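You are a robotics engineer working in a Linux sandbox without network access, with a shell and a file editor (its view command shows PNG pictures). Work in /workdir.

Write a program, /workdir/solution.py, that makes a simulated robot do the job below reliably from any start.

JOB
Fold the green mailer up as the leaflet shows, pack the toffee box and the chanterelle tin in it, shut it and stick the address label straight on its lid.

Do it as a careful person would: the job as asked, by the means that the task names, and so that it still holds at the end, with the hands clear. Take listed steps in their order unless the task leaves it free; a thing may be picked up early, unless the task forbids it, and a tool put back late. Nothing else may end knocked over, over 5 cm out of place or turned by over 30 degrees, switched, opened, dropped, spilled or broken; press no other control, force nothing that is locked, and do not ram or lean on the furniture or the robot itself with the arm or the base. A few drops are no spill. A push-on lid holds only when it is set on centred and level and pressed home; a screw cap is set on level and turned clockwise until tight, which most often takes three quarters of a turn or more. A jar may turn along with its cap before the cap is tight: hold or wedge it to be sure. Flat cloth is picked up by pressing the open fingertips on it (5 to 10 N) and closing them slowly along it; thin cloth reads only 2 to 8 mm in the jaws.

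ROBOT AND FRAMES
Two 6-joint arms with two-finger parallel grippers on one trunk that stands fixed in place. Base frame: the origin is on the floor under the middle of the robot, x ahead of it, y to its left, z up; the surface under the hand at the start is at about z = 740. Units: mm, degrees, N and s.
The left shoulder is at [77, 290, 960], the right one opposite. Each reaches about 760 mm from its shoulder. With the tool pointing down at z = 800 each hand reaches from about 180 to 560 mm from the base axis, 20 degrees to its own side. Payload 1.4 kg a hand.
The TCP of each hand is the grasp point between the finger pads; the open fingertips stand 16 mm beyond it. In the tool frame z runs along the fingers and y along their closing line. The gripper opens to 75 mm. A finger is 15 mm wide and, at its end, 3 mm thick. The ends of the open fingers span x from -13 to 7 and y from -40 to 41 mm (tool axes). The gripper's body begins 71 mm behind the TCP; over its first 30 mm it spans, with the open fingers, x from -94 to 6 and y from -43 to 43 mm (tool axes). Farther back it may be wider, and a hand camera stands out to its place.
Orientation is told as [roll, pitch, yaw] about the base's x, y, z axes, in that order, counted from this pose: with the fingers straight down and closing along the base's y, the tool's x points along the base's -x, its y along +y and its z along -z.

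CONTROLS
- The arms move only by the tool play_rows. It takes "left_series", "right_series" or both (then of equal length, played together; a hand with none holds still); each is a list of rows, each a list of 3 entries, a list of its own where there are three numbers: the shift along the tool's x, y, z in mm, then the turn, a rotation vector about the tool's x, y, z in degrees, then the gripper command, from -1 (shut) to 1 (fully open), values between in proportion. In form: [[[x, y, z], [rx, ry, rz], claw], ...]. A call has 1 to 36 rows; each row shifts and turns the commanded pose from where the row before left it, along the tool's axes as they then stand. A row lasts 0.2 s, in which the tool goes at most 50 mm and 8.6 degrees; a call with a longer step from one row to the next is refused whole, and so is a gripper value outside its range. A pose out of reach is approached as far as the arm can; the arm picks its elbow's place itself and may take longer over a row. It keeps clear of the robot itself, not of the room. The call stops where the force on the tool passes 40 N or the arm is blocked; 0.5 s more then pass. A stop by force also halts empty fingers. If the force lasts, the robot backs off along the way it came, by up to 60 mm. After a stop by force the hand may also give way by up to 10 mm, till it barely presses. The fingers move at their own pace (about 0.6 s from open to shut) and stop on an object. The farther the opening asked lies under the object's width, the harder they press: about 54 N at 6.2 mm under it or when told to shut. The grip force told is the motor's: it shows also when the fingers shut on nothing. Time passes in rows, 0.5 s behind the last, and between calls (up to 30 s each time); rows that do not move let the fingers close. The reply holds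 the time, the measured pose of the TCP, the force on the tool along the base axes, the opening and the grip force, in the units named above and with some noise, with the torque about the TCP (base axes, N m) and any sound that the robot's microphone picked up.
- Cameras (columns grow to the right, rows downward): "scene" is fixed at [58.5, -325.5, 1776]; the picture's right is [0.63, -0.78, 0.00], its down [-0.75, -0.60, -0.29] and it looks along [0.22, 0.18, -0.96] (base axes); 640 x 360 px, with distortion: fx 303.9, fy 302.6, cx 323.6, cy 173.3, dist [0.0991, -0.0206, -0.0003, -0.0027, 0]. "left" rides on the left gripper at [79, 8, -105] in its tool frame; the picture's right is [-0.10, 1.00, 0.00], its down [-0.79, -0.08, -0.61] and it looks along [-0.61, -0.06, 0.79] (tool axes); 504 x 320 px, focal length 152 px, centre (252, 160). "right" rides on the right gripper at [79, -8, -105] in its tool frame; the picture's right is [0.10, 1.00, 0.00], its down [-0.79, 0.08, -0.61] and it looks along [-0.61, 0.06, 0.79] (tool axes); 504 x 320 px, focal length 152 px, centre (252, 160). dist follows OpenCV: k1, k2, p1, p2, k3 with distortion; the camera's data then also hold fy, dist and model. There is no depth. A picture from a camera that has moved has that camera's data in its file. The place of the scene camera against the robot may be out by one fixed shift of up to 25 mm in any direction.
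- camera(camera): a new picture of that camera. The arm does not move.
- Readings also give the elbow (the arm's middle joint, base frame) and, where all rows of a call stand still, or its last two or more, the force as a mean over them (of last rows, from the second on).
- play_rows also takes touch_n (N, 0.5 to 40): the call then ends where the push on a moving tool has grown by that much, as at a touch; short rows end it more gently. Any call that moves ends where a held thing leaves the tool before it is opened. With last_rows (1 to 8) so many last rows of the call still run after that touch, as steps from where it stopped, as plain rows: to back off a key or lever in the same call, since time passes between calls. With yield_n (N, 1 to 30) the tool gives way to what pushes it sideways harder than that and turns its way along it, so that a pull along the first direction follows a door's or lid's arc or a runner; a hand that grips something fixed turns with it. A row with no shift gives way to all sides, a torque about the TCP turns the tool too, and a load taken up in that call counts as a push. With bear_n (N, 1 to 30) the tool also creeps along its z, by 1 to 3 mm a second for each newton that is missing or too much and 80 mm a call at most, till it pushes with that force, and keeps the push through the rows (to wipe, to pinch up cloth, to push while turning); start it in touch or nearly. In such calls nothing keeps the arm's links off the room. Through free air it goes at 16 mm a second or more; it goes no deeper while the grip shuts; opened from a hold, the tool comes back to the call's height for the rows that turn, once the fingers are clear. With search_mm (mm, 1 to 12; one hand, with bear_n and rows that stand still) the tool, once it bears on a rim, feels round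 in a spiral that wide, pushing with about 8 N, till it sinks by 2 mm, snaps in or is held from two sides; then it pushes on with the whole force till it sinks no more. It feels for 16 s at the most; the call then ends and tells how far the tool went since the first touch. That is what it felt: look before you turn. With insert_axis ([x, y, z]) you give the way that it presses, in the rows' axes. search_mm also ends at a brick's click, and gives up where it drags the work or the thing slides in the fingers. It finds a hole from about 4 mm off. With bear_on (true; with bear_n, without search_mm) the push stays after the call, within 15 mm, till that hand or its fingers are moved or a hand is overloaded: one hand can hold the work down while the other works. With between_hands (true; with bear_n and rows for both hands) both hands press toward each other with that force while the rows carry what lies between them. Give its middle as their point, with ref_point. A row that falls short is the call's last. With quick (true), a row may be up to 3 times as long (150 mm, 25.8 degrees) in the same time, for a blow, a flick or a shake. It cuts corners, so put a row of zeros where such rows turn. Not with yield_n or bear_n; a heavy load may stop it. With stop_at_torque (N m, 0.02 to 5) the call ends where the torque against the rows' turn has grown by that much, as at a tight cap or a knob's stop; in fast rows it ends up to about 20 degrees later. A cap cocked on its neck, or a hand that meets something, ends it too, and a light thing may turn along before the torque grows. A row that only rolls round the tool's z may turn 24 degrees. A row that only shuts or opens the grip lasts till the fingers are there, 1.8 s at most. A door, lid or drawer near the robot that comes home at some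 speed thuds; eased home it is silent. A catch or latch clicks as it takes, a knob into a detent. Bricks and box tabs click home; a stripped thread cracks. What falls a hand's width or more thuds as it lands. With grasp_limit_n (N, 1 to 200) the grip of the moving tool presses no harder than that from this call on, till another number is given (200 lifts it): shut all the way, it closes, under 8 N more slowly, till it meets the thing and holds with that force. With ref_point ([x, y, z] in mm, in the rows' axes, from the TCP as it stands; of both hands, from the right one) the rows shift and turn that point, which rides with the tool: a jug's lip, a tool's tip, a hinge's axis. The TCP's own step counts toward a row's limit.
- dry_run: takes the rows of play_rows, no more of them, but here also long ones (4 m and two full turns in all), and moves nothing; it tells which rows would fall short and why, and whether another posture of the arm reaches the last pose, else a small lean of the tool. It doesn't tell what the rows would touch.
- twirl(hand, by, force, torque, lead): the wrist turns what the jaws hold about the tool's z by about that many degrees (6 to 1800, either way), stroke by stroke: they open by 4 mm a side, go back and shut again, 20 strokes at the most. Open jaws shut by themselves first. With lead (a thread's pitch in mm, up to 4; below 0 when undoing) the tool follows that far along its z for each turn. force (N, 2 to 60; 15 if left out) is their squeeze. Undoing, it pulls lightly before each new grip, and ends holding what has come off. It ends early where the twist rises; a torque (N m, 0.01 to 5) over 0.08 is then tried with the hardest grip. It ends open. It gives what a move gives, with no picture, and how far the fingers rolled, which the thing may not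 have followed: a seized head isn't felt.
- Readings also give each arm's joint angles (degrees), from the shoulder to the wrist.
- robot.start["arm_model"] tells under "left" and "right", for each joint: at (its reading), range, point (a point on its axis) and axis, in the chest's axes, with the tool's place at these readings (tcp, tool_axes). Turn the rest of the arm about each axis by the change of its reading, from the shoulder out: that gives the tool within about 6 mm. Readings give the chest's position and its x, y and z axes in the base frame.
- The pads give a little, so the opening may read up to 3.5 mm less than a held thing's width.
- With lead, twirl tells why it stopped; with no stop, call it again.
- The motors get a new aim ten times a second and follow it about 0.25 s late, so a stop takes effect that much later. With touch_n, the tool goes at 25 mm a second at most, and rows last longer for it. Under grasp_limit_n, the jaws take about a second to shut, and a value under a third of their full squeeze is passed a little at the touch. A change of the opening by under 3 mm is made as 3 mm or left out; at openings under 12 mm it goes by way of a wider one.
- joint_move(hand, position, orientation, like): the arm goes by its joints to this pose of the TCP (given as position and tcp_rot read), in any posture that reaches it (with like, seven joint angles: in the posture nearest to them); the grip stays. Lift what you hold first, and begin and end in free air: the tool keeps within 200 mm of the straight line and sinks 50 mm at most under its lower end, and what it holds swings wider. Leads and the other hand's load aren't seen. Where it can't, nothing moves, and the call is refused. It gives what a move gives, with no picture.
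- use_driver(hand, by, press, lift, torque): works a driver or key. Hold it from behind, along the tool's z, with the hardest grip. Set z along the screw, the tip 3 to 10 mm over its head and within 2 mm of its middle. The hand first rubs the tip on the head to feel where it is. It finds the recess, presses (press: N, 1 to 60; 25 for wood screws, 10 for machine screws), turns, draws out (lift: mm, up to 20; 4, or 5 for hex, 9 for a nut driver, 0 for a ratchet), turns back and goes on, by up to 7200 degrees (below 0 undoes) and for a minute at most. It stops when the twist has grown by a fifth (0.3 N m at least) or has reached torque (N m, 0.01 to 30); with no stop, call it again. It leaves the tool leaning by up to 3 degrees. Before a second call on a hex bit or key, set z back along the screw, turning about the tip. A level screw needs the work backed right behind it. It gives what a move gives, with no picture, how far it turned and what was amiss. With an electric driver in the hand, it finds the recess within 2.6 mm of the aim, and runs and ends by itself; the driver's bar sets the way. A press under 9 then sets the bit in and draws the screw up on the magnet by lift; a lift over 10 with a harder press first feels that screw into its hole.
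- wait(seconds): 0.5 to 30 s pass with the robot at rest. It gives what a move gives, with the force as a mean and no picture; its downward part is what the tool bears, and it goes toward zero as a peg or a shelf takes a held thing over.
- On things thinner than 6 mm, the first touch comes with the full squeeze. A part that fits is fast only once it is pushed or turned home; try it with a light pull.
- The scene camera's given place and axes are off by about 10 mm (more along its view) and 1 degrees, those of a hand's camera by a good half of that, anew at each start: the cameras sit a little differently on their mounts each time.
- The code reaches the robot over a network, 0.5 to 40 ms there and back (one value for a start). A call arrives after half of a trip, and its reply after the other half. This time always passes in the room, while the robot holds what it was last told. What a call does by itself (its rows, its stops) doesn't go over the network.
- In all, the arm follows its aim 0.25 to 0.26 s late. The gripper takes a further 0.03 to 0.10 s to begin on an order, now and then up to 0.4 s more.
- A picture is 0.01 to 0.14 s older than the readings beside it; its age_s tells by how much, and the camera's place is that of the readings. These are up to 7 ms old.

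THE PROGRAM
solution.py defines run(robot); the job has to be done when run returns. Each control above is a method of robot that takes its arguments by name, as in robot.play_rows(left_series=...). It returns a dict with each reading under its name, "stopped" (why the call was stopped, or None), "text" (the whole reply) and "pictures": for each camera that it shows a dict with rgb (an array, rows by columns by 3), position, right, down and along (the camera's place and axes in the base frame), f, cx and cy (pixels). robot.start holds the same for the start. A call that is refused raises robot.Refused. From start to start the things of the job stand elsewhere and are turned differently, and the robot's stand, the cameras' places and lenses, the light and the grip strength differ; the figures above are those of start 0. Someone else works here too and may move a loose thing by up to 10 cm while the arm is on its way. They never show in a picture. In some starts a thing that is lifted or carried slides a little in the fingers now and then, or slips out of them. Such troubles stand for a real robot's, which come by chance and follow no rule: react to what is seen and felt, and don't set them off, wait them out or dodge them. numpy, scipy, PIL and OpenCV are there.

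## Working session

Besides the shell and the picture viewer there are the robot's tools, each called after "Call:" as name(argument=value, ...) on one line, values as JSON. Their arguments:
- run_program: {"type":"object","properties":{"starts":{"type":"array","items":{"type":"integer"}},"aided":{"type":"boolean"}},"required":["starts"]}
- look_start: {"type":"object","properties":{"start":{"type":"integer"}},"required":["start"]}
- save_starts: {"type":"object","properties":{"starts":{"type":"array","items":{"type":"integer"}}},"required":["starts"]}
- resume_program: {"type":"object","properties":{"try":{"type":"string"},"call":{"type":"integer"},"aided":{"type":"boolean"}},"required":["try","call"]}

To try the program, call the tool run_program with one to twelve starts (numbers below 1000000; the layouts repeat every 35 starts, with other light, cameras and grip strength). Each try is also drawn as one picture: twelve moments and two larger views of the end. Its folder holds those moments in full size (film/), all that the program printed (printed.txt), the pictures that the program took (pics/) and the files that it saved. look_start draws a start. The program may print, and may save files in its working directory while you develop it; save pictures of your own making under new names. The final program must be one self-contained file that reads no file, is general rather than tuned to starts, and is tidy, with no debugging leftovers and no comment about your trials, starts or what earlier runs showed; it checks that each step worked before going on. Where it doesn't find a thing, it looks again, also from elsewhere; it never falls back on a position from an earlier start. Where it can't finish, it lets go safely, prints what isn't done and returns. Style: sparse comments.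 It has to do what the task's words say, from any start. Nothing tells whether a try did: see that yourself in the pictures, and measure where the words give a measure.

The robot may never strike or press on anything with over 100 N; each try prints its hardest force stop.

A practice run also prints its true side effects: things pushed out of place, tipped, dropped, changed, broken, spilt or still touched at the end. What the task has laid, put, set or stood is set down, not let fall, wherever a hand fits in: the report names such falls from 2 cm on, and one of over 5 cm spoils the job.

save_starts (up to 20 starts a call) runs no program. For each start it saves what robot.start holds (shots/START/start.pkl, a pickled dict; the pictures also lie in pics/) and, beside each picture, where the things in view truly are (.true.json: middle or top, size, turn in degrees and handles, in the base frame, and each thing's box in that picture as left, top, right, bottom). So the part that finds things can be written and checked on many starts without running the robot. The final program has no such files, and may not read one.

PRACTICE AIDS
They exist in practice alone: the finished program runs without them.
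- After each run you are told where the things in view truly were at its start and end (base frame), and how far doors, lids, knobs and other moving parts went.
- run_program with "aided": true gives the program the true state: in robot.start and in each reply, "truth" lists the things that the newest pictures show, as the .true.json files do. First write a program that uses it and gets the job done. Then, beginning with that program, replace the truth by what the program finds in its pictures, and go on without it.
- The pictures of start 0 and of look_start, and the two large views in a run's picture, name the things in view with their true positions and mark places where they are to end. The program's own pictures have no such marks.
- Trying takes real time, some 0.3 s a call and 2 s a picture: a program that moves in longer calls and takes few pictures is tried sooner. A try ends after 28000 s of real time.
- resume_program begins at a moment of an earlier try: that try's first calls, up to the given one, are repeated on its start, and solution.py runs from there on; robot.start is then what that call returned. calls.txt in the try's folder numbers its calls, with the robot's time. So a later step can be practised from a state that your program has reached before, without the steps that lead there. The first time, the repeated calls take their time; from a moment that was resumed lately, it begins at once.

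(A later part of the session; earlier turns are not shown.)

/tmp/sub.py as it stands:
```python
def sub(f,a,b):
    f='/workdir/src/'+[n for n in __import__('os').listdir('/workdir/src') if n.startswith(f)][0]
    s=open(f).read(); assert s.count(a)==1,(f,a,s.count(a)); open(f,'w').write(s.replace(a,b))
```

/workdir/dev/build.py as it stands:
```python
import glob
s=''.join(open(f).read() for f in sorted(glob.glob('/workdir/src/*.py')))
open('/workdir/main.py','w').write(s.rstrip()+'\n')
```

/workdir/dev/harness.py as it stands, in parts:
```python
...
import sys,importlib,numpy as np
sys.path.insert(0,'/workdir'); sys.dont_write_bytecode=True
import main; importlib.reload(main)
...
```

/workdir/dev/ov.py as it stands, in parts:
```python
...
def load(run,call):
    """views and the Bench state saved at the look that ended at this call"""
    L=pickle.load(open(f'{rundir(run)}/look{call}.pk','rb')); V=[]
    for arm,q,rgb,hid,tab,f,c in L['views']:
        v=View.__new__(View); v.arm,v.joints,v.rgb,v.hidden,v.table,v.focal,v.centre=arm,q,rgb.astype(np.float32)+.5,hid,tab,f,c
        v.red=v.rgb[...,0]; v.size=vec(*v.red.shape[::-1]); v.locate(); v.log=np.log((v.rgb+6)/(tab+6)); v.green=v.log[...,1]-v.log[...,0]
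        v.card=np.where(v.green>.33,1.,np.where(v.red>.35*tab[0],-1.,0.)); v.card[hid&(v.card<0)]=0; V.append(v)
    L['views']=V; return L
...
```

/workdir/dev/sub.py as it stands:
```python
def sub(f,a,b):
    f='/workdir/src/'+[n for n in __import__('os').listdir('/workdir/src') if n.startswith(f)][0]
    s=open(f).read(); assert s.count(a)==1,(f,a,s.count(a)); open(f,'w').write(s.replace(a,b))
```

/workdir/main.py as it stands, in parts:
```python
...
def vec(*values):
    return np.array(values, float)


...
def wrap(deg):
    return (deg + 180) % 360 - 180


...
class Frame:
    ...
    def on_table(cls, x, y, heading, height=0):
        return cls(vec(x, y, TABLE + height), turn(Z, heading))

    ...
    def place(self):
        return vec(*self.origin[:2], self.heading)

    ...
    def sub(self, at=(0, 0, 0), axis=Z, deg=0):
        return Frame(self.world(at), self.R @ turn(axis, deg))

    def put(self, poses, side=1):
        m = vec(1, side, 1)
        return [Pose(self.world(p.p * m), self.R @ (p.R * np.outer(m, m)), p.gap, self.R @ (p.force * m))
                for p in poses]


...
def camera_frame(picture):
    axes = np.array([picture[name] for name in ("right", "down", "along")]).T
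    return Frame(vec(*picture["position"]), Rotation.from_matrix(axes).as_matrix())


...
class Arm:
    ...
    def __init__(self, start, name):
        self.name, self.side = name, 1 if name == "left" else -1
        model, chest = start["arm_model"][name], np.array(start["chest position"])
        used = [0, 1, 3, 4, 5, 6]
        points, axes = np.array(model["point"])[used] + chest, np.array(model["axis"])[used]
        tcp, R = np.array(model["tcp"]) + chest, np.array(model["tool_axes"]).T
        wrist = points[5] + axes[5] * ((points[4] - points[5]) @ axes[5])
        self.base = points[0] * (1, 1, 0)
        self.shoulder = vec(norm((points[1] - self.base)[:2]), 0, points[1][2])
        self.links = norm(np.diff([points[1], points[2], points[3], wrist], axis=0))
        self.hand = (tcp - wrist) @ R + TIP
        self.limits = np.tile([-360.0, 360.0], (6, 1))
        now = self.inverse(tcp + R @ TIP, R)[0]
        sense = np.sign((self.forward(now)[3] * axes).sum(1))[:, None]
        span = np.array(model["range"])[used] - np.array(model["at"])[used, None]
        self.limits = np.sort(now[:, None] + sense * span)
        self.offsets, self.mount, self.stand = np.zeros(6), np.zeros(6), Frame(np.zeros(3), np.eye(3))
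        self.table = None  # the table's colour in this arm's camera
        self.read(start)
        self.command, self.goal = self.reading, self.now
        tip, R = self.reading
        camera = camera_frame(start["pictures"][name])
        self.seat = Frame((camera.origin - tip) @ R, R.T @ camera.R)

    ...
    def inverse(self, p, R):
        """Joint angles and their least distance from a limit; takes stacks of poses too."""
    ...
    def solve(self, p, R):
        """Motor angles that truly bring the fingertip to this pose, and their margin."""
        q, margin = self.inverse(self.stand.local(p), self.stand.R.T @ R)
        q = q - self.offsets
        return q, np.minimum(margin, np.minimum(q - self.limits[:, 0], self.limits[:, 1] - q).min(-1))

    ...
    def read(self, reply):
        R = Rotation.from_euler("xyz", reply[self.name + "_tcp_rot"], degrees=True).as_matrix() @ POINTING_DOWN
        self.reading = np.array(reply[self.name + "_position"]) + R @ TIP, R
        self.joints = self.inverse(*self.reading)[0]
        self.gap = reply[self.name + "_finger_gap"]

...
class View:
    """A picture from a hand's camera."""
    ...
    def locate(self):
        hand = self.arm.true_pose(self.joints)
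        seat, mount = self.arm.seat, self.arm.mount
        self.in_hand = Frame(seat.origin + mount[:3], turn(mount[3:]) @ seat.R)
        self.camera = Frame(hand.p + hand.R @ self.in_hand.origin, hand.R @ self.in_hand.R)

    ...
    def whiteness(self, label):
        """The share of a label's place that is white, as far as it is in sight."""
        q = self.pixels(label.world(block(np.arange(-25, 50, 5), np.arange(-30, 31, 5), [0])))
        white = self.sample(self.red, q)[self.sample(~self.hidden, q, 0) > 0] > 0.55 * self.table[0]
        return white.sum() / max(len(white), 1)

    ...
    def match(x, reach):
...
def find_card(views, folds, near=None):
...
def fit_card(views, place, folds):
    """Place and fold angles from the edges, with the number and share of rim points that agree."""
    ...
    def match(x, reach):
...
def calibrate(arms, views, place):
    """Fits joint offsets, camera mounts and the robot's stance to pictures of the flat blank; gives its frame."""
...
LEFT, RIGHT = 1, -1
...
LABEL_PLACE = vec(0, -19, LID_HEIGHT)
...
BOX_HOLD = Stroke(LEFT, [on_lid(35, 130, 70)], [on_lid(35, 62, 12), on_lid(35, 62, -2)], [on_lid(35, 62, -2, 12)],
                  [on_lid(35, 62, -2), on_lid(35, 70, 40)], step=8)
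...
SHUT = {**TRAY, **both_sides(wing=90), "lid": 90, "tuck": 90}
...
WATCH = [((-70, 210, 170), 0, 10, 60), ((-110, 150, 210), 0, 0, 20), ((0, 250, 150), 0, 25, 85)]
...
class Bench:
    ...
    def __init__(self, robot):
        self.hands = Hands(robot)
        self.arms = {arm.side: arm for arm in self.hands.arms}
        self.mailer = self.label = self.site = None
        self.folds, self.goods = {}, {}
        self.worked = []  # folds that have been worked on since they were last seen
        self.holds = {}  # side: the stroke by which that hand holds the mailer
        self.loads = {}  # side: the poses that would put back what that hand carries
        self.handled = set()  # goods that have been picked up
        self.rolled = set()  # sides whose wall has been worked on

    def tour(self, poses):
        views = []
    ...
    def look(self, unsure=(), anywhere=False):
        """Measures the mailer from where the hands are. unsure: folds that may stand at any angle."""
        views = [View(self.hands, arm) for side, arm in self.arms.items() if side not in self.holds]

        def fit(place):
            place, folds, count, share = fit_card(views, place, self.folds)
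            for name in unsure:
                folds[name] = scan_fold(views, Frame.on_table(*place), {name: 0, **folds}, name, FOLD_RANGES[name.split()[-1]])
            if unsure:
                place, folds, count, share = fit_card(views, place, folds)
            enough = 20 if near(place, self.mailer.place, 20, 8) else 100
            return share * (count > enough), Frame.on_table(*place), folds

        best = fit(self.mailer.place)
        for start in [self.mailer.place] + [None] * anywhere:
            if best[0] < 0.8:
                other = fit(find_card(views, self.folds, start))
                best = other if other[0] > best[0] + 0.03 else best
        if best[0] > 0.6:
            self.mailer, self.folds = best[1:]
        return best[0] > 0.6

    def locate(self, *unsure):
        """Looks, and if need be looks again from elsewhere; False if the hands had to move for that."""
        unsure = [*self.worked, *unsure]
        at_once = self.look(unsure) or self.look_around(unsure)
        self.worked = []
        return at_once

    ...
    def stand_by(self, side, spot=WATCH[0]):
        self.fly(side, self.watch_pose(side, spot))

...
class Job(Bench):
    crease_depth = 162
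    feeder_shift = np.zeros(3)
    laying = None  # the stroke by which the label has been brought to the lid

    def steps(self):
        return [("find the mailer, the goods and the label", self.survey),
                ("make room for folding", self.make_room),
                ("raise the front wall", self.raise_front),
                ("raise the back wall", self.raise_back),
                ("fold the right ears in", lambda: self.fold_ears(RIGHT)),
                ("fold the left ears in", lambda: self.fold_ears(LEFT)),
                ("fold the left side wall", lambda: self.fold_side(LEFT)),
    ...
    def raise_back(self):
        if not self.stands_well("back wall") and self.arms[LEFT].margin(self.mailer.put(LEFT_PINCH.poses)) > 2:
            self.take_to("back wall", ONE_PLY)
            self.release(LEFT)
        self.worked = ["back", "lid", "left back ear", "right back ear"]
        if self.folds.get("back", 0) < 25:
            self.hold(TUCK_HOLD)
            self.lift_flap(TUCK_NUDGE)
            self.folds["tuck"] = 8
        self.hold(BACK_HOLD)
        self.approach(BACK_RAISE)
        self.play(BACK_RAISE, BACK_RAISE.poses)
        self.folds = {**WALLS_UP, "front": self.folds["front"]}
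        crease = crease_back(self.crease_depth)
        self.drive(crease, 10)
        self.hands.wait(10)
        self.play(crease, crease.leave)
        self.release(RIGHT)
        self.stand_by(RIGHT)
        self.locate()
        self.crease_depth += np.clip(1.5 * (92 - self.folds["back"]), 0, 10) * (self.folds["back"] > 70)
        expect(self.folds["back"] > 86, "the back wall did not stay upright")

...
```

```bash
cd /workdir && cat > /tmp/o273.py <<'E'
import sys,json,glob,pickle,os,time; sys.path.insert(0,'/workdir')
import main; from main import *
from PIL import Image
D='/workdir/runs/115_start273/pics/'
st=pickle.load(open('/workdir/shots/273/start.pkl','rb'))
def pic(n):
    j=json.load(open(D+n+'.json')); j['rgb']=np.array(Image.open(D+n+'.png').convert('RGB')); return j
names=sorted(os.path.basename(p)[:-4] for p in glob.glob(D+'*.png') if not os.path.basename(p).startswith('000'))
class R:
    start=st; cur={}
    def camera(s,camera): return {'pictures':{camera:pic(s.cur[camera])}}
r=R(); job=Job(r); H=job.hands
def setup(ns,gap=75):
    for n in ns:
        h=n.split('_')[1]; r.cur[h]=n; arm=H.left if h=='left' else H.right
        told=camera_frame(pic(n)); Rm=told.R@arm.seat.R.T; arm.joints=arm.inverse(told.origin-Rm@arm.seat.origin,Rm)[0]; arm.gap=gap
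    return [View(H,H.left if 'left' in n else H.right) for n in ns]
views=[]
for i in range(9): views+=setup(names[2*i:2*i+2])
m=calibrate(H.arms,views,find_card(views,{})); print(m.place)
job.mailer=Frame.on_table(362,-45,0.5); job.folds=dict(SHUT)
_f=main.fit_card
def f(*a):
    o=_f(*a); print('   fit',np.round(a[1]),'->',o[0].round(),int(o[2]),round(o[3],2),{k:round(v) for k,v in o[1].items() if k in('lid','back','front','tuck')}); return o
main.fit_card=f
for ns,anyw,gap in ((['380_left','381_right'],0,75),(['383_left','384_right'],0,0),(['404_right'],0,75),(['412_left','413_right'],0,75),(['416_left','417_right'],1,75),(['420_left','421_right'],1,75),(['424_left','425_right'],1,75),(['433_left','434_right'],0,75),(['437_left','438_right'],1,75),(['441_left','442_right'],1,75)):
    if ns[0] in('380_left','383_left'): continue
    job.holds={LEFT:1} if len(ns)==1 else {}
    vs=setup(ns,gap); print(ns,job.look((),anywhere=anyw),job.mailer.place.round(),'white',[round(v.whiteness(job.mailer.sub(LABEL_PLACE)),2) for v in vs])
E
time python3 /tmp/o273.py
```

```text
[399.31365903 -10.47395142   3.86307286]
   fit [362. -45.   0.] -> [369. -49.  -0.] 148 0.74 {'front': 88, 'back': 91, 'lid': 90, 'tuck': 90}
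   fit [381. -42.   3.] -> [369. -49.  -0.] 149 0.74 {'front': 88, 'back': 91, 'lid': 90, 'tuck': 90}
['404_right'] True [369. -49.  -0.] white [np.float64(1.0)]
   fit [369. -49.  -0.] -> [371. -48.  -0.] 266 0.54 {'front': 90, 'back': 91, 'lid': 90, 'tuck': 90}
   fit [389. -46.   3.] -> [371. -48.   0.] 266 0.54 {'front': 89, 'back': 91, 'lid': 90, 'tuck': 90}
['412_left', '413_right'] False [369. -49.  -0.] white [np.float64(1.0), np.float64(1.0)]
   fit [369. -49.  -0.] -> [371. -48.  -0.] 276 0.55 {'front': 90, 'back': 91, 'lid': 90, 'tuck': 90}
   fit [389. -46.  -0.] -> [371. -48.  -0.] 275 0.55 {'front': 90, 'back': 91, 'lid': 90, 'tuck': 90}
   fit [220. 397. 152.] -> [220. 397. 152.] 0 0.0 {'front': 88, 'back': 91, 'lid': 90, 'tuck': 90}
['416_left', '417_right'] False [369. -49.  -0.] white [np.float64(1.0), np.float64(1.0)]
   fit [369. -49.  -0.] -> [369. -48.  -0.] 306 0.74 {'front': 86, 'back': 91, 'lid': 90, 'tuck': 90}
   fit [377. -46.  -0.] -> [369. -48.  -0.] 306 0.74 {'front': 86, 'back': 91, 'lid': 90, 'tuck': 90}
   fit [ 373.  -50. -177.] -> [ 369.  -48. -180.] 320 0.71 {'front': 91, 'back': 87, 'lid': 90, 'tuck': 90}
['420_left', '421_right'] True [369. -48.  -0.] white [np.float64(1.0), np.float64(1.0)]
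   fit [369. -48.  -0.] -> [370. -49.  -0.] 273 0.66 {'front': 86, 'back': 90, 'lid': 90, 'tuck': 90}
   fit [365. -51.   2.] -> [369. -49.  -0.] 276 0.66 {'front': 86, 'back': 90, 'lid': 90, 'tuck': 90}
   fit [367. -50.   2.] -> [369. -49.  -0.] 276 0.66 {'front': 86, 'back': 90, 'lid': 90, 'tuck': 90}
['424_left', '425_right'] True [370. -49.  -0.] white [np.float64(1.0), np.float64(1.0)]
   fit [370. -49.  -0.] -> [370. -47.  -0.] 264 0.55 {'front': 86, 'back': 91, 'lid': 90, 'tuck': 90}
   fit [390. -42.  -0.] -> [370. -47.  -0.] 265 0.54 {'front': 86, 'back': 91, 'lid': 90, 'tuck': 90}
['433_left', '434_right'] False [370. -49.  -0.] white [np.float64(1.0), np.float64(1.0)]
   fit [370. -49.  -0.] -> [370. -47.  -0.] 267 0.55 {'front': 86, 'back': 91, 'lid': 90, 'tuck': 90}
   fit [346. -40. -16.] -> [370. -47.  -1.] 269 0.55 {'front': 86, 'back': 91, 'lid': 90, 'tuck': 90}
   fit [ 360.  -47. -185.] -> [ 370.  -47. -181.] 284 0.54 {'front': 91, 'back': 90, 'lid': 89, 'tuck': 90}
['437_left', '438_right'] False [370. -49.  -0.] white [np.float64(1.0), np.float64(1.0)]
   fit [370. -49.  -0.] -> [370. -48.  -0.] 306 0.74 {'front': 86, 'back': 91, 'lid': 90, 'tuck': 90}
   fit [376. -42.   2.] -> [370. -48.  -0.] 305 0.74 {'front': 86, 'back': 91, 'lid': 90, 'tuck': 90}
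   fit [ 377.  -47. -180.] -> [ 369.  -48. -180.] 312 0.7 {'front': 91, 'back': 87, 'lid': 90, 'tuck': 90}
['441_left', '442_right'] True [370. -48.  -0.] white [np.float64(1.0), np.float64(1.0)]
real	0m24.235s
user	0m23.500s
sys	0m1.733s
```

```bash
cd /workdir && python3 - <<'E'
exec(open('/tmp/sub.py').read())
sub('e','''        self.rolled = set()  # sides whose wall has been worked on
''','''        self.rolled = set()  # sides whose wall has been worked on
        self.laying = None  # the stroke by which the label has been brought to the lid
''')
sub('f','''    laying = None  # the stroke by which the label has been brought to the lid
''','')
sub('e','''        def fit(place):
            place, folds, count, share = fit_card(views, place, self.folds)
''','''        def fit(place):
            if self.folds.get("lid", 0) > 75 and abs(wrap(place[2] - self.mailer.heading)) > 90:
                place = vec(*place[:2], wrap(place[2] + 180))  # the shut box looks the same from behind
            place, folds, count, share = fit_card(views, place, self.folds)
''')
sub('e','''        if best[0] > 0.6:
            self.mailer, self.folds = best[1:]
        return best[0] > 0.6
''','''        found = best[0] > (0.45 if self.laying else 0.6)  # the label hides part of the green
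        if found:
            self.mailer, self.folds = best[1:]
        return found
''')
sub('f','''        self.stand_by(RIGHT)
        self.locate()
        return View(self.hands, self.arms[RIGHT]).whiteness(self.mailer.sub(LABEL_PLACE)) > 0.5
''','''        for spot in WATCH[:2]:
            self.stand_by(RIGHT, spot)
            self.look()
            if View(self.hands, self.arms[RIGHT]).whiteness(self.mailer.sub(LABEL_PLACE)) > 0.5:
                return True
        return False
''')
E
python3 dev/build.py; python3 - <<'E'
s=open('/tmp/o273.py').read()
s=s[:s.index('for ns,anyw,gap')]+'''
for lay in (None,1):
  job.mailer=Frame.on_table(366,-47,0.5); job.folds=dict(SHUT); job.laying=lay; print('laying',lay)
  for ns,anyw,gap in ((['400_right'],0,75),(['402_right'],1,75),(['404_right'],1,75),(['412_left','413_right'],0,75)):
    job.holds={LEFT:1} if len(ns)==1 else {}
    if len(ns)==1:
        p=job.mailer.put(BOX_HOLD.work)[0]; H.left.joints=H.left.solve(p.p,p.R)[0]; H.left.gap=0
    vs=setup(ns,gap); print(ns,job.look((),anywhere=anyw),job.mailer.place.round(),'white',[round(v.whiteness(job.mailer.sub(LABEL_PLACE)),2) for v in vs])
'''
open('/tmp/o273b.py','w').write(s)
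E
python3 /tmp/o273b.py
```

```text
[399.31365903 -10.47395142   3.86307286]
laying None
   fit [366. -47.   0.] -> [372. -49.  -1.] 116 0.53 {'front': 91, 'back': 91, 'lid': 90, 'tuck': 90}
   fit [366. -47.   3.] -> [372. -49.  -1.] 119 0.53 {'front': 91, 'back': 91, 'lid': 90, 'tuck': 90}
['400_right'] False [366. -47.   0.] white [np.float64(1.0)]
   fit [366. -47.   0.] -> [371. -49.  -0.] 115 0.51 {'front': 91, 'back': 91, 'lid': 90, 'tuck': 90}
   fit [346. -54.  14.] -> [370. -49.   0.] 111 0.51 {'front': 91, 'back': 90, 'lid': 90, 'tuck': 90}
   fit [387. 180.   2.] -> [394. 169.   3.] 64 0.72 {'front': 92, 'back': 91, 'lid': 90, 'tuck': 90}
['402_right'] False [366. -47.   0.] white [np.float64(1.0)]
   fit [366. -47.   0.] -> [369. -49.  -0.] 149 0.74 {'front': 88, 'back': 91, 'lid': 90, 'tuck': 90}
   fit [378. -44.   3.] -> [369. -49.  -0.] 149 0.73 {'front': 88, 'back': 91, 'lid': 90, 'tuck': 90}
   fit [380. -43.   3.] -> [369. -49.  -0.] 149 0.74 {'front': 88, 'back': 91, 'lid': 90, 'tuck': 90}
['404_right'] True [369. -49.  -0.] white [np.float64(1.0)]
   fit [369. -49.  -0.] -> [371. -48.   0.] 267 0.54 {'front': 89, 'back': 91, 'lid': 90, 'tuck': 90}
   fit [389. -46.   3.] -> [371. -48.   0.] 266 0.54 {'front': 89, 'back': 91, 'lid': 90, 'tuck': 90}
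['412_left', '413_right'] False [369. -49.  -0.] white [np.float64(1.0), np.float64(1.0)]
laying 1
   fit [366. -47.   0.] -> [372. -49.  -1.] 116 0.53 {'front': 91, 'back': 91, 'lid': 90, 'tuck': 90}
   fit [366. -47.   3.] -> [372. -49.  -1.] 119 0.53 {'front': 91, 'back': 91, 'lid': 90, 'tuck': 90}
['400_right'] True [372. -49.  -1.] white [np.float64(1.0)]
   fit [372. -49.  -1.] -> [371. -49.  -1.] 112 0.52 {'front': 91, 'back': 92, 'lid': 90, 'tuck': 90}
   fit [351. -52.  29.] -> [352. -60.  18.] 66 0.32 {'front': 91, 'back': 91, 'lid': 90, 'tuck': 90}
   fit [390. 180.   0.] -> [396. 169.   2.] 59 0.81 {'front': 92, 'back': 92, 'lid': 90, 'tuck': 90}
['402_right'] True [371. -49.  -1.] white [np.float64(1.0)]
   fit [371. -49.  -1.] -> [369. -49.  -0.] 150 0.74 {'front': 88, 'back': 91, 'lid': 90, 'tuck': 90}
   fit [381. -43.   5.] -> [369. -49.   0.] 152 0.73 {'front': 88, 'back': 92, 'lid': 90, 'tuck': 90}
   fit [380. -43.   5.] -> [369. -49.   0.] 152 0.73 {'front': 88, 'back': 92, 'lid': 90, 'tuck': 90}
['404_right'] True [369. -49.  -0.] white [np.float64(1.0)]
   fit [369. -49.  -0.] -> [371. -48.  -0.] 267 0.54 {'front': 90, 'back': 91, 'lid': 90, 'tuck': 90}
   fit [389. -46.   3.] -> [371. -48.   0.] 266 0.54 {'front': 89, 'back': 91, 'lid': 90, 'tuck': 90}
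['412_left', '413_right'] True [371. -48.  -0.] white [np.float64(1.0), np.float64(1.0)]
```

```bash
cd /workdir && python3 - <<'E'
import glob,re,numpy as np
R=[];L=[]
for f in sorted(glob.glob('runs/*/log.txt')):
    if int(f[5:8])<95: continue
    step=None; o=[]
    for l in open(f):
        m=re.match(r'== (\d+)',l)
        if m: step=int(m.group(1))
        m=re.match(r' \[\d+\] (\w)\s+off \[(.*?)\] F \[\s*-?0\.\s+-?0\.\s+-12\.\]',l)
        if m and step in(2,3): o.append(f"{m.group(1)}{float(m.group(2).split()[2]):.1f}")
        if step in (2,3) and l.startswith('!!'): o.append('!'+l.split('Setback:')[-1].strip()[:22])
    if o: print(f[5:-8],' '.join(o),end=' | ')
E
```

```text
095_start14 r-2.6 l-3.2 | 095_start17 r-4.0 l-3.8 | 095_start21 r-3.8 l-2.2 | 095_start5 r-2.6 l-3.8 | 099_start38 r-2.3 l-2.0 | 099_start42 r-1.3 l-2.7 | 099_start47 r-2.8 l-1.2 | 099_start5 r-2.3 l-4.0 | 100_start50 r-0.8 l-3.4 | 100_start53 r-3.1 l-3.8 | 100_start69 !the blank could not be r-2.0 l-3.4 | 101_start53 r-3.1 l-4.6 | 101_start59 r-2.4 l-3.3 | 101_start66 r-2.8 l-1.4 | 101_start85 r-1.7 l-2.9 | 102_start39 r-1.7 l-2.4 | 102_start41 r-0.5 l-2.5 | 102_start44 r-2.3 l-6.0 | 102_start46 r-3.3 l-3.0 !the left hand was stop l-3.5 !the left hand was stop l-3.3 !the left hand was stop | 102_start56 r-3.8 l-2.4 | 102_start59 r-2.2 l-3.0 | 102_start62 r-3.2 l-2.6 | 102_start64 !the blank could not be r-3.1 l-4.0 | 103_start105 r-3.7 l-4.0 | 103_start106 r-1.5 l-3.5 | 103_start107 r-1.6 l-4.6 | 103_start112 r-1.1 l-3.7 | 103_start113 r-3.7 l-2.2 | 103_start115 r-1.6 l-3.7 | 103_start116 r-2.7 l-3.7 | 103_start118 r-2.7 l-4.8 | 103_start121 r-2.1 l-1.9 | 103_start124 r-4.1 l-1.2 | 103_start125 r-1.9 l-3.0 | 103_start126 r-3.4 l-3.0 !the left hand was stop | 108_start127 r-1.7 l-1.1 |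 108_start128 r-3.3 l-3.1 | 108_start130 r-2.4 l-3.8 | 108_start131 r-1.0 l-4.5 | 108_start133 r-2.3 l-2.3 | 108_start134 r-3.2 l-3.3 | 108_start135 r-2.7 l-3.9 | 108_start137 r-3.1 l-1.4 | 108_start138 r-2.9 l-2.9 | 108_start140 r-3.7 l-4.3 !the left hand was stop !the left hand did not  !the left hand did not  | 108_start141 r-2.9 l-2.5 | 108_start161 r-4.4 l-3.2 !the back wall did not  | 117_start278 !the blank could not be r-1.8 l-3.4 | 
```

```bash
cd /workdir && python3 dev/build.py && cp main.py solution.py && cp main.py /tmp/main_118.py && diff /tmp/main_115.py solution.py; python3 -m pyflakes solution.py 2>&1 | head
```

```text
1285a1286
>         self.laying = None  # the stroke by which the label has been brought to the lid
1298a1300,1301
>             if self.folds.get("lid", 0) > 75 and abs(wrap(place[2] - self.mailer.heading)) > 90:
>                 place = vec(*place[:2], wrap(place[2] + 180))  # the shut box looks the same from behind
1312c1315,1316
<         if best[0] > 0.6:
---
>         found = best[0] > (0.45 if self.laying else 0.6)  # the label hides part of the green
>         if found:
1314c1318
<         return best[0] > 0.6
---
>         return found
1551d1554
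<     laying = None  # the stroke by which the label has been brought to the lid
2081,2083c2084,2089
<         self.stand_by(RIGHT)
<         self.locate()
<         return View(self.hands, self.arms[RIGHT]).whiteness(self.mailer.sub(LABEL_PLACE)) > 0.5
---
>         for spot in WATCH[:2]:
>             self.stand_by(RIGHT, spot)
>             self.look()
>             if View(self.hands, self.arms[RIGHT]).whiteness(self.mailer.sub(LABEL_PLACE)) > 0.5:
>                 return True
>         return False
python3.13: No module named pyflakes
```

Call:
run_program(starts=[281,283,362,294,295,296,297,298,299,301,304,312])

```text
start 281: the program ran to its end; ended at 1019 s after 522 calls; force stops 1, the hardest at 40 N; side effects: none; picture: runs/118_start281/film.png
truly, at the start (base frame, mm): green mailer middle [400.0, 17.0, 741.0], turned 14.0 degrees; toffee box middle [461.0, 317.0, 749.0], turned -91.0 degrees; green mailer inside top [399.0, 21.0, 743.0], turned 14.0 degrees; chanterelle tin middle [305.0, 362.0, 749.0], turned -100.0 degrees; address label middle [240.0, -363.0, 815.0], turned -107.0 degrees; green mailer left front ear middle [309.0, -93.0, 741.0], turned to -0.0 degrees (shut 90.0, open 0.0); green mailer tuck flap middle [339.0, 264.0, 741.0], turned to -0.0 degrees (shut 90.0, open 0.0); green mailer lid middle [359.0, 185.0, 741.0], turned to -0.0 degrees (shut 90.0, open 0.0); green mailer left outer wall middle [280.0, -12.0, 741.0], turned to -0.0 degrees (shut 90.0, open 0.0); green mailer left wall top middle [247.0, -20.0, 741.0], turned to 0.0 degrees (shut 90.0, open 0.0); green mailer front wall middle [421.0, -67.0, 741.0], turned to 0.0 degrees (shut 90.0, open 0.0); green mailer left lid wing middle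 [257.0, 160.0, 741.0], turned to 0.0 degrees (shut 90.0, open 0.0); green mailer left inner wall middle [215.0, -28.0, 741.0], turned to 0.0 degrees (shut 90.0, open 0.0); green mailer right lid wing middle [460.0, 211.0, 741.0], turned to 0.0 degrees (shut 90.0, open 0.0); green mailer back wall middle [379.0, 102.0, 741.0], turned to -0.0 degrees (shut 90.0, open 0.0); green mailer left back ear middle [268.0, 73.0, 741.0], turned to 0.0 degrees (shut 90.0, open 0.0)
truly, at the end (base frame, mm): address label middle [396.0, -121.0, 802.0], turned -79.0 degrees; label feeder middle [306.0, -387.0, 777.0], turned -89.0 degrees; green mailer left wall top middle [380.0, -13.0, 803.0], turned to 88.8 degrees (shut 90.0, open 0.0); green mailer right wall top middle [415.0, -190.0, 803.0], turned to 90.1 degrees (shut 90.0, open 0.0); green mailer left outer wall middle [379.0, -10.0, 772.0], turned to 89.5 degrees (shut 90.0, open 0.0); green mailer right outer wall middle [416.0, -193.0, 772.0], turned to 89.5 degrees (shut 90.0, open 0.0); green mailer right inner wall middle [414.0, -186.0, 773.0], turned to 89.2 degrees (shut 90.0, open 0.0); green mailer front wall middle [342.0, -113.0, 772.0], turned to 89.5 degrees (shut 90.0, open 0.0); green mailer lid middle [398.0, -102.0, 800.0], turned to 91.5 degrees (shut 90.0, open 0.0)
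truly, parts that move: green mailer left front ear turns from 90 (shut) to 0 (open) degrees: -0 at the start, -10 to 134.5 on the way, 89.5 at the end; green mailer tuck flap turns from 90 (shut) to 0 (open) degrees: -0 at the start, -0 to 115.4 on the way, 88.1 at the end; green mailer lid turns from 90 (shut) to 0 (open) degrees: -0 at the start, -67.2 to 91.5 on the way, 91.5 at the end; green mailer left outer wall turns from 90 (shut) to 0 (open) degrees: -0 at the start, -0.1 to 90.4 on the way, 89.5 at the end; green mailer left wall top turns from 90 (shut) to 0 (open) degrees: 0 at the start, 0 to 92.1 on the way, 88.8 at the end; green mailer front wall turns from 90 (shut) to 0 (open) degrees: 0 at the start, 0 to 139.7 on the way, 89.5 at the end; green mailer left lid wing turns from 90 (shut) to 0 (open) degrees: 0 at the start, 0 to 172 on the way, 103 at the end; green mailer left inner wall turns from 90 (shut) to 0 (open) degrees: 0 at the start, 0 to 111.1 on the way, 90.5 at the end
Setback: the left hand was stopped.
Done.

start 283: the program ran to its end; ended at 832 s after 386 calls; force stops 2, the hardest at 44 N; side effects: none; picture: runs/118_start283/film.png
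truly, at the start (base frame, mm): green mailer middle [444.0, -81.0, 741.0], turned -67.0 degrees; toffee box middle [459.0, 329.0, 749.0], turned -9.0 degrees; green mailer inside top [447.0, -79.0, 743.0], turned -67.0 degrees; chanterelle tin middle [511.0, 172.0, 749.0], turned -112.0 degrees; address label middle [464.0, -414.0, 815.0], turned -82.0 degrees; green mailer left inner wall middle [369.0, 95.0, 741.0], turned to 0.0 degrees (shut 90.0, open 0.0); green mailer left wall top middle [382.0, 64.0, 741.0], turned to 0.0 degrees (shut 90.0, open 0.0); green mailer left outer wall middle [395.0, 33.0, 741.0], turned to -0.0 degrees (shut 90.0, open 0.0); green mailer left front ear middle [320.0, -9.0, 741.0], turned to -0.0 degrees (shut 90.0, open 0.0); green mailer left back ear middle [478.0, 58.0, 741.0], turned to 0.0 degrees (shut 90.0, open 0.0); green mailer front wall middle [364.0, -115.0, 741.0], turned to 0.0 degrees (shut 90.0, open 0.0); green mailer right front ear middle [410.0, -220.0, 741.0], turned to -0.0 degrees (shut 90.0, open 0.0); green mailer left lid wing middle [562.0, 83.0, 741.0], turned to 0.0 degrees (shut 90.0, open 0.0); green mailer back wall middle [524.0, -47.0, 741.0], turned to -0.0 degrees (shut 90.0, open 0.0); green mailer right outer wall middle [492.0, -195.0, 741.0], turned to -0.0 degrees (shut 90.0, open 0.0); green mailer right wall top middle [505.0, -226.0, 741.0], turned to 0.0 degrees (shut 90.0, open 0.0)
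truly, at the end (base frame, mm): address label middle [376.0, -102.0, 804.0], turned -74.0 degrees; green mailer left wall top middle [360.0, 1.0, 803.0], turned to 88.2 degrees (shut 90.0, open 0.0); green mailer right wall top middle [396.0, -176.0, 803.0], turned to 89.5 degrees (shut 90.0, open 0.0); green mailer left outer wall middle [359.0, 4.0, 772.0], turned to 89.5 degrees (shut 90.0, open 0.0); green mailer left inner wall middle [361.0, -3.0, 773.0], turned to 91.2 degrees (shut 90.0, open 0.0); green mailer right outer wall middle [396.0, -179.0, 772.0], turned to 89.5 degrees (shut 90.0, open 0.0); green mailer right inner wall middle [395.0, -172.0, 773.0], turned to 89.8 degrees (shut 90.0, open 0.0); green mailer front wall middle [322.0, -99.0, 772.0], turned to 89.5 degrees (shut 90.0, open 0.0); green mailer lid middle [378.0, -87.0, 800.0], turned to 91.5 degrees (shut 90.0, open 0.0); label feeder middle [490.0, -411.0, 777.0], turned -82.0 degrees; flower wreath middle [460.0, -573.0, 818.0], turned -90.0 degrees; flower wreath middle [460.0, -687.0, 818.0], turned -90.0 degrees
truly, parts that move: green mailer left inner wall turns from 90 (shut) to 0 (open) degrees: 0 at the start, -0.8 to 110.7 on the way, 91.2 at the end; green mailer left wall top turns from 90 (shut) to 0 (open) degrees: 0 at the start, -0.9 to 91.9 on the way, 88.2 at the end; green mailer left outer wall turns from 90 (shut) to 0 (open) degrees: -0 at the start, -0.7 to 90.4 on the way, 89.5 at the end; green mailer left front ear turns from 90 (shut) to 0 (open) degrees: -0 at the start, -17.2 to 134.9 on the way, 89.5 at the end; green mailer left back ear turns from 90 (shut) to 0 (open) degrees: 0 at the start, -78.2 to 142.3 on the way, 89.5 at the end; green mailer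 front wall turns from 90 (shut) to 0 (open) degrees: 0 at the start, 0 to 142.6 on the way, 89.5 at the end; green mailer right front ear turns from 90 (shut) to 0 (open) degrees: -0 at the start, -17.2 to 139.5 on the way, 89.5 at the end; green mailer left lid wing turns from 90 (shut) to 0 (open) degrees: 0 at the start, -0.3 to 172 on the way, 103 at the end
Done.

start 362: the program ran to its end; ended at 915 s after 417 calls; force stops 0; side effects: none; picture: runs/118_start362/film.png
truly, at the start (base frame, mm): green mailer middle [516.0, 137.0, 741.0], turned 165.0 degrees; toffee box middle [545.0, 323.0, 749.0], turned -148.0 degrees; green mailer inside top [515.0, 133.0, 743.0], turned 165.0 degrees; chanterelle tin middle [365.0, 365.0, 749.0], turned 71.0 degrees; address label middle [533.0, -354.0, 815.0], turned -76.0 degrees; green mailer right inner wall middle [332.0, 187.0, 741.0], turned to 0.0 degrees (shut 90.0, open 0.0); green mailer right wall top middle [364.0, 179.0, 741.0], turned to -0.0 degrees (shut 90.0, open 0.0); green mailer right lid wing middle [370.0, -3.0, 741.0], turned to 0.0 degrees (shut 90.0, open 0.0); green mailer right outer wall middle [397.0, 170.0, 741.0], turned to -0.0 degrees (shut 90.0, open 0.0); green mailer right front ear middle [428.0, 250.0, 741.0], turned to -0.0 degrees (shut 90.0, open 0.0); green mailer right back ear middle [383.0, 85.0, 741.0], turned to 0.0 degrees (shut 90.0, open 0.0); green mailer tuck flap middle [449.0, -108.0, 741.0], turned to -0.0 degrees (shut 90.0, open 0.0); green mailer lid middle [471.0, -30.0, 741.0], turned to -0.0 degrees (shut 90.0, open 0.0); green mailer front wall middle [539.0, 220.0, 741.0], turned to 0.0 degrees (shut 90.0, open 0.0);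 green mailer back wall middle [493.0, 53.0, 741.0], turned to -0.0 degrees (shut 90.0, open 0.0); green mailer left lid wing middle [571.0, -58.0, 741.0], turned to 0.0 degrees (shut 90.0, open 0.0)
truly, at the end (base frame, mm): address label middle [407.0, -86.0, 803.0], turned -76.0 degrees; green mailer left wall top middle [378.0, 17.0, 803.0], turned to 89.6 degrees (shut 90.0, open 0.0); green mailer left outer wall middle [377.0, 21.0, 772.0], turned to 89.5 degrees (shut 90.0, open 0.0); green mailer right wall top middle [427.0, -156.0, 802.0], turned to 90.7 degrees (shut 90.0, open 0.0); green mailer right outer wall middle [427.0, -160.0, 772.0], turned to 89.5 degrees (shut 90.0, open 0.0); green mailer right inner wall middle [426.0, -153.0, 772.0], turned to 88.6 degrees (shut 90.0, open 0.0); green mailer lid middle [403.0, -69.0, 800.0], turned to 91.5 degrees (shut 90.0, open 0.0); green mailer front wall middle [348.0, -85.0, 772.0], turned to 89.5 degrees (shut 90.0, open 0.0); green mailer back wall middle [456.0, -54.0, 772.0], turned to 90.9 degrees (shut 90.0, open 0.0); label feeder middle [558.0, -347.0, 777.0], turned -76.0 degrees; flower wreath middle [510.0, -573.0, 818.0], turned -90.0 degrees
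truly, parts that move: green mailer right inner wall turns from 90 (shut) to 0 (open) degrees: 0 at the start, 0 to 103.2 on the way, 88.6 at the end; green mailer right wall top turns from 90 (shut) to 0 (open) degrees: -0 at the start, -0.1 to 91.5 on the way, 90.7 at the end; green mailer right lid wing turns from 90 (shut) to 0 (open) degrees: 0 at the start, -0.8 to 172 on the way, 99.5 at the end; green mailer right outer wall turns from 90 (shut) to 0 (open) degrees: -0 at the start, -0 to 90.4 on the way, 89.5 at the end; green mailer right front ear turns from 90 (shut) to 0 (open) degrees: -0 at the start, -12.4 to 136.4 on the way, 89.5 at the end; green mailer right back ear turns from 90 (shut) to 0 (open) degrees: 0 at the start, -75 to 146.7 on the way, 89.5 at the end; green mailer tuck flap turns from 90 (shut) to 0 (open) degrees: -0 at the start, -0 to 115.4 on the way, 88.1 at the end; green mailer lid turns from 90 (shut) to 0 (open) degrees: -0 at the start, -65.5 to 91.5 on the way, 91.5 at the end
Done.

start 294: the program ran to its end; ended at 780 s after 366 calls; force stops 0; side effects: none; picture: runs/118_start294/film.png
truly, at the start (base frame, mm): green mailer middle [463.0, 39.0, 741.0], turned -13.0 degrees; toffee box middle [394.0, 369.0, 749.0], turned 76.0 degrees; green mailer inside top [464.0, 43.0, 743.0], turned -13.0 degrees; chanterelle tin middle [461.0, 522.0, 749.0], turned 149.0 degrees; address label middle [345.0, -230.0, 815.0], turned -74.0 degrees; green mailer left lid wing middle [400.0, 231.0, 741.0], turned to 0.0 degrees (shut 90.0, open 0.0); green mailer left front ear middle [332.0, -19.0, 741.0], turned to -0.0 degrees (shut 90.0, open 0.0); green mailer left back ear middle [370.0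, 148.0, 741.0], turned to 0.0 degrees (shut 90.0, open 0.0); green mailer tuck flap middle [519.0, 287.0, 741.0], turned to -0.0 degrees (shut 90.0, open 0.0); green mailer left wall top middle [309.0, 74.0, 741.0], turned to -0.0 degrees (shut 90.0, open 0.0); green mailer left inner wall middle [277.0, 81.0, 741.0], turned to -0.0 degrees (shut 90.0, open 0.0); green mailer lid middle [501.0, 207.0, 741.0], turned to -0.0 degrees (shut 90.0, open 0.0); green mailer left outer wall middle [342.0, 66.0, 741.0], turned to -0.0 degrees (shut 90.0, open 0.0); label feeder middle [370.0, -222.0, 777.0], turned -74.0 degrees; green mailer front wall middle [444.0, -45.0, 741.0], turned to 0.0 degrees (shut 90.0, open 0.0); green mailer back wall middle [483.0, 124.0, 741.0], turned to -0.0 degrees (shut 90.0, open 0.0)
truly, at the end (base frame, mm): address label middle [371.0, -22.0, 803.0], turned -83.0 degrees; label feeder middle [370.0, -222.0, 777.0], turned -74.0 degrees; green mailer left wall top middle [361.0, 85.0, 803.0], turned to 89.3 degrees (shut 90.0, open 0.0); green mailer right wall top middle [383.0, -94.0, 803.0], turned to 90.2 degrees (shut 90.0, open 0.0); green mailer left outer wall middle [360.0, 89.0, 772.0], turned to 89.5 degrees (shut 90.0, open 0.0); green mailer left inner wall middle [361.0, 82.0, 773.0], turned to 90.0 degrees (shut 90.0, open 0.0); green mailer right outer wall middle [383.0, -97.0, 772.0], turned to 89.5 degrees (shut 90.0, open 0.0); green mailer right inner wall middle [382.0, -90.0, 772.0], turned to 89.1 degrees (shut 90.0, open 0.0); green mailer lid middle [372.0, -4.0, 800.0], turned to 91.3 degrees (shut 90.0, open 0.0); green mailer front wall middle [315.0, -11.0, 772.0], turned to 89.3 degrees (shut 90.0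, open 0.0); flower wreath middle [460.0, -423.0, 818.0], turned -90.0 degrees; flower wreath middle [460.0, -537.0, 818.0], turned -90.0 degrees; peg dancer middle [370.0, -560.0, 766.0], turned -97.0 degrees; peg dancer middle [360.0, -630.0, 766.0], turned -96.0 degrees
truly, parts that move: green mailer left lid wing turns from 90 (shut) to 0 (open) degrees: 0 at the start, 0 to 172 on the way, 103.1 at the end; green mailer left front ear turns from 90 (shut) to 0 (open) degrees: -0 at the start, -11.4 to 136 on the way, 89.5 at the end; green mailer left back ear turns from 90 (shut) to 0 (open) degrees: 0 at the start, -74 to 140.7 on the way, 89.5 at the end; green mailer tuck flap turns from 90 (shut) to 0 (open) degrees: -0 at the start, -0 to 115.4 on the way, 88.3 at the end; green mailer left wall top turns from 90 (shut) to 0 (open) degrees: -0 at the start, -0.1 to 91.7 on the way, 89.3 at the end; green mailer left inner wall turns from 90 (shut) to 0 (open) degrees: -0 at the start, -0 to 107.4 on the way, 90 at the end; green mailer lid turns from 90 (shut) to 0 (open) degrees: -0 at the start, -71.6 to 91.5 on the way, 91.3 at the end; green mailer left outer wall turns from 90 (shut) to 0 (open) degrees: -0 at the start, -0 to 90.4 on the way, 89.5 at the end
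Done.

start 295: the program ran to its end; ended at 836 s after 394 calls; force stops 2, the hardest at 45 N; side effects: none; picture: runs/118_start295/film.png
truly, at the start (base frame, mm): green mailer middle [386.0, 220.0, 741.0], turned 42.0 degrees; toffee box middle [600.0, 389.0, 749.0], turned 117.0 degrees; green mailer inside top [383.0, 223.0, 743.0], turned 42.0 degrees; chanterelle tin middle [447.0, 499.0, 749.0], turned -53.0 degrees; address label middle [372.0, -274.0, 815.0], turned -96.0 degrees; green mailer left inner wall middle [244.0, 92.0, 741.0], turned to 0.0 degrees (shut 90.0, open 0.0); green mailer left wall top middle [269.0, 114.0, 741.0], turned to 0.0 degrees (shut 90.0, open 0.0); green mailer left outer wall middle [294.0, 137.0, 741.0], turned to -0.0 degrees (shut 90.0, open 0.0); green mailer left front ear middle [358.0, 79.0, 741.0], turned to -0.0 degrees (shut 90.0, open 0.0); green mailer lid middle [270.0, 348.0, 741.0], turned to -0.0 degrees (shut 90.0, open 0.0); green mailer tuck flap middle [215.0, 408.0, 741.0], turned to -0.0 degrees (shut 90.0, open 0.0); green mailer right lid wing middle [347.0, 419.0, 741.0], turned to 0.0 degrees (shut 90.0, open 0.0); green mailer back wall middle [327.0, 285.0, 741.0], turned to -0.0 degrees (shut 90.0, open 0.0); green mailer left back ear middle [243.0, 206.0, 741.0], turned to 0.0 degrees (shut 90.0, open 0.0); green mailer left lid wing middle [192.0, 278.0, 741.0], turned to 0.0 degrees (shut 90.0, open 0.0); green mailer right back ear middle [413.0, 361.0, 741.0], turned to 0.0 degrees (shut 90.0, open 0.0)
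truly, at the end (base frame, mm): address label middle [390.0, -50.0, 802.0], turned -88.0 degrees; label feeder middle [398.0, -277.0, 777.0], turned -96.0 degrees; green mailer left wall top middle [392.0, 57.0, 803.0], turned to 88.2 degrees (shut 90.0, open 0.0); green mailer right wall top middle [398.0, -123.0, 802.0], turned to 91.1 degrees (shut 90.0, open 0.0); green mailer left outer wall middle [392.0, 60.0, 772.0], turned to 89.5 degrees (shut 90.0, open 0.0); green mailer left inner wall middle [392.0, 53.0, 773.0], turned to 91.1 degrees (shut 90.0, open 0.0); green mailer right outer wall middle [398.0, -127.0, 772.0], turned to 89.5 degrees (shut 90.0, open 0.0); green mailer right inner wall middle [398.0, -119.0, 772.0], turned to 88.2 degrees (shut 90.0, open 0.0); green mailer lid middle [396.0, -33.0, 800.0], turned to 91.5 degrees (shut 90.0, open 0.0); green mailer front wall middle [338.0, -35.0, 772.0], turned to 89.5 degrees (shut 90.0, open 0.0); peg dancer middle [320.0, -560.0, 766.0], turned -97.0 degrees; peg dancer middle [310.0, -630.0, 766.0], turned -96.0 degrees; leaflet middle [769.0, 180.0, 873.0], turned -93.0 degrees
truly, parts that move: green mailer left inner wall turns from 90 (shut) to 0 (open) degrees: 0 at the start, 0 to 110.9 on the way, 91.1 at the end; green mailer left wall top turns from 90 (shut) to 0 (open) degrees: 0 at the start, 0 to 92.2 on the way, 88.2 at the end; green mailer left outer wall turns from 90 (shut) to 0 (open) degrees: -0 at the start, -0 to 90.4 on the way, 89.5 at the end; green mailer left front ear turns from 90 (shut) to 0 (open) degrees: -0 at the start, -14.1 to 134.7 on the way, 89.5 at the end; green mailer lid turns from 90 (shut) to 0 (open) degrees: -0 at the start, -69 to 91.5 on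 the way, 91.5 at the end; green mailer tuck flap turns from 90 (shut) to 0 (open) degrees: -0 at the start, -0 to 116.6 on the way, 88.1 at the end; green mailer right lid wing turns from 90 (shut) to 0 (open) degrees: 0 at the start, -1.5 to 172 on the way, 99.5 at the end; green mailer back wall turns from 90 (shut) to 0 (open) degrees: -0 at the start, -0 to 160.6 on the way, 90.9 at the end
Done.

start 296: the program ran to its end; ended at 782 s after 362 calls; force stops 0; side effects: none; picture: runs/118_start296/film.png
truly, at the start (base frame, mm): green mailer middle [571.0, 8.0, 741.0], turned 84.0 degrees; toffee box middle [544.0, 350.0, 749.0], turned 96.0 degrees; green mailer inside top [567.0, 9.0, 743.0], turned 84.0 degrees; chanterelle tin middle [412.0, 383.0, 749.0], turned 139.0 degrees; address label middle [437.0, -359.0, 815.0], turned -123.0 degrees; green mailer left lid wing middle [388.0, -79.0, 741.0], turned to 0.0 degrees (shut 90.0, open 0.0); green mailer tuck flap middle [318.0, 33.0, 741.0], turned to -0.0 degrees (shut 90.0, open 0.0); green mailer lid middle [399.0, 25.0, 741.0], turned to -0.0 degrees (shut 90.0, open 0.0); green mailer left back ear middle [474.0, -98.0, 741.0], turned to 0.0 degrees (shut 90.0, open 0.0); green mailer back wall middle [484.0, 17.0, 741.0], turned to -0.0 degrees (shut 90.0, open 0.0); green mailer left wall top middle [556.0, -149.0, 741.0], turned to 0.0 degrees (shut 90.0, open 0.0); green mailer left outer wall middle [559.0, -115.0, 741.0], turned to -0.0 degrees (shut 90.0, open 0.0); green mailer left inner wall middle [552.0, -182.0, 741.0], turned to 0.0 degrees (shut 90.0, open 0.0); green mailer right lid wing middle [409.0, 129.0, 741.0], turned to 0.0 degrees (shut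 90.0, open 0.0); label feeder middle [459.0, -373.0, 777.0], turned -123.0 degrees; green mailer right back ear middle [497.0, 131.0, 741.0], turned to 0.0 degrees (shut 90.0, open 0.0)
truly, at the end (base frame, mm): address label middle [393.0, -54.0, 803.0], turned -89.0 degrees; green mailer left wall top middle [392.0, 51.0, 803.0], turned to 89.8 degrees (shut 90.0, open 0.0); green mailer right wall top middle [399.0, -129.0, 803.0], turned to 89.9 degrees (shut 90.0, open 0.0); green mailer left outer wall middle [392.0, 55.0, 772.0], turned to 89.5 degrees (shut 90.0, open 0.0); green mailer right outer wall middle [399.0, -132.0, 772.0], turned to 89.5 degrees (shut 90.0, open 0.0); green mailer left inner wall middle [392.0, 48.0, 773.0], turned to 89.6 degrees (shut 90.0, open 0.0); green mailer right inner wall middle [399.0, -125.0, 773.0], turned to 89.5 degrees (shut 90.0, open 0.0); label feeder middle [458.0, -373.0, 777.0], turned -123.0 degrees; green mailer lid middle [396.0, -39.0, 800.0], turned to 91.4 degrees (shut 90.0, open 0.0); green mailer front wall middle [339.0, -41.0, 772.0], turned to 89.4 degrees (shut 90.0, open 0.0); flower wreath middle [510.0, -523.0, 818.0], turned -90.0 degrees; flower wreath middle [510.0, -637.0, 818.0], turned -90.0 degrees; peg dancer middle [420.0, -660.0, 766.0], turned -97.0 degrees
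truly, parts that move: green mailer left lid wing turns from 90 (shut) to 0 (open) degrees: 0 at the start, 0 to 172 on the way, 103.1 at the end; green mailer tuck flap turns from 90 (shut) to 0 (open) degrees: -0 at the start, -0 to 118.5 on the way, 88.1 at the end; green mailer lid turns from 90 (shut) to 0 (open) degrees: -0 at the start, -66.7 to 91.5 on the way, 91.4 at the end; green mailer left back ear turns from 90 (shut) to 0 (open) degrees: 0 at the start, -77.3 to 141.7 on the way, 89.5 at the end; green mailer back wall turns from 90 (shut) to 0 (open) degrees: -0 at the start, -0 to 160.7 on the way, 91 at the end; green mailer left wall top turns from 90 (shut) to 0 (open) degrees: 0 at the start, 0 to 93.6 on the way, 89.8 at the end; green mailer left outer wall turns from 90 (shut) to 0 (open) degrees: -0 at the start, -0.1 to 90.4 on the way, 89.5 at the end; green mailer left inner wall turns from 90 (shut) to 0 (open) degrees: 0 at the start, 0 to 104.3 on the way, 89.6 at the end
Done.

start 297: the program ran to its end; ended at 866 s after 419 calls; force stops 0; side effects: none; picture: runs/118_start297/film.png
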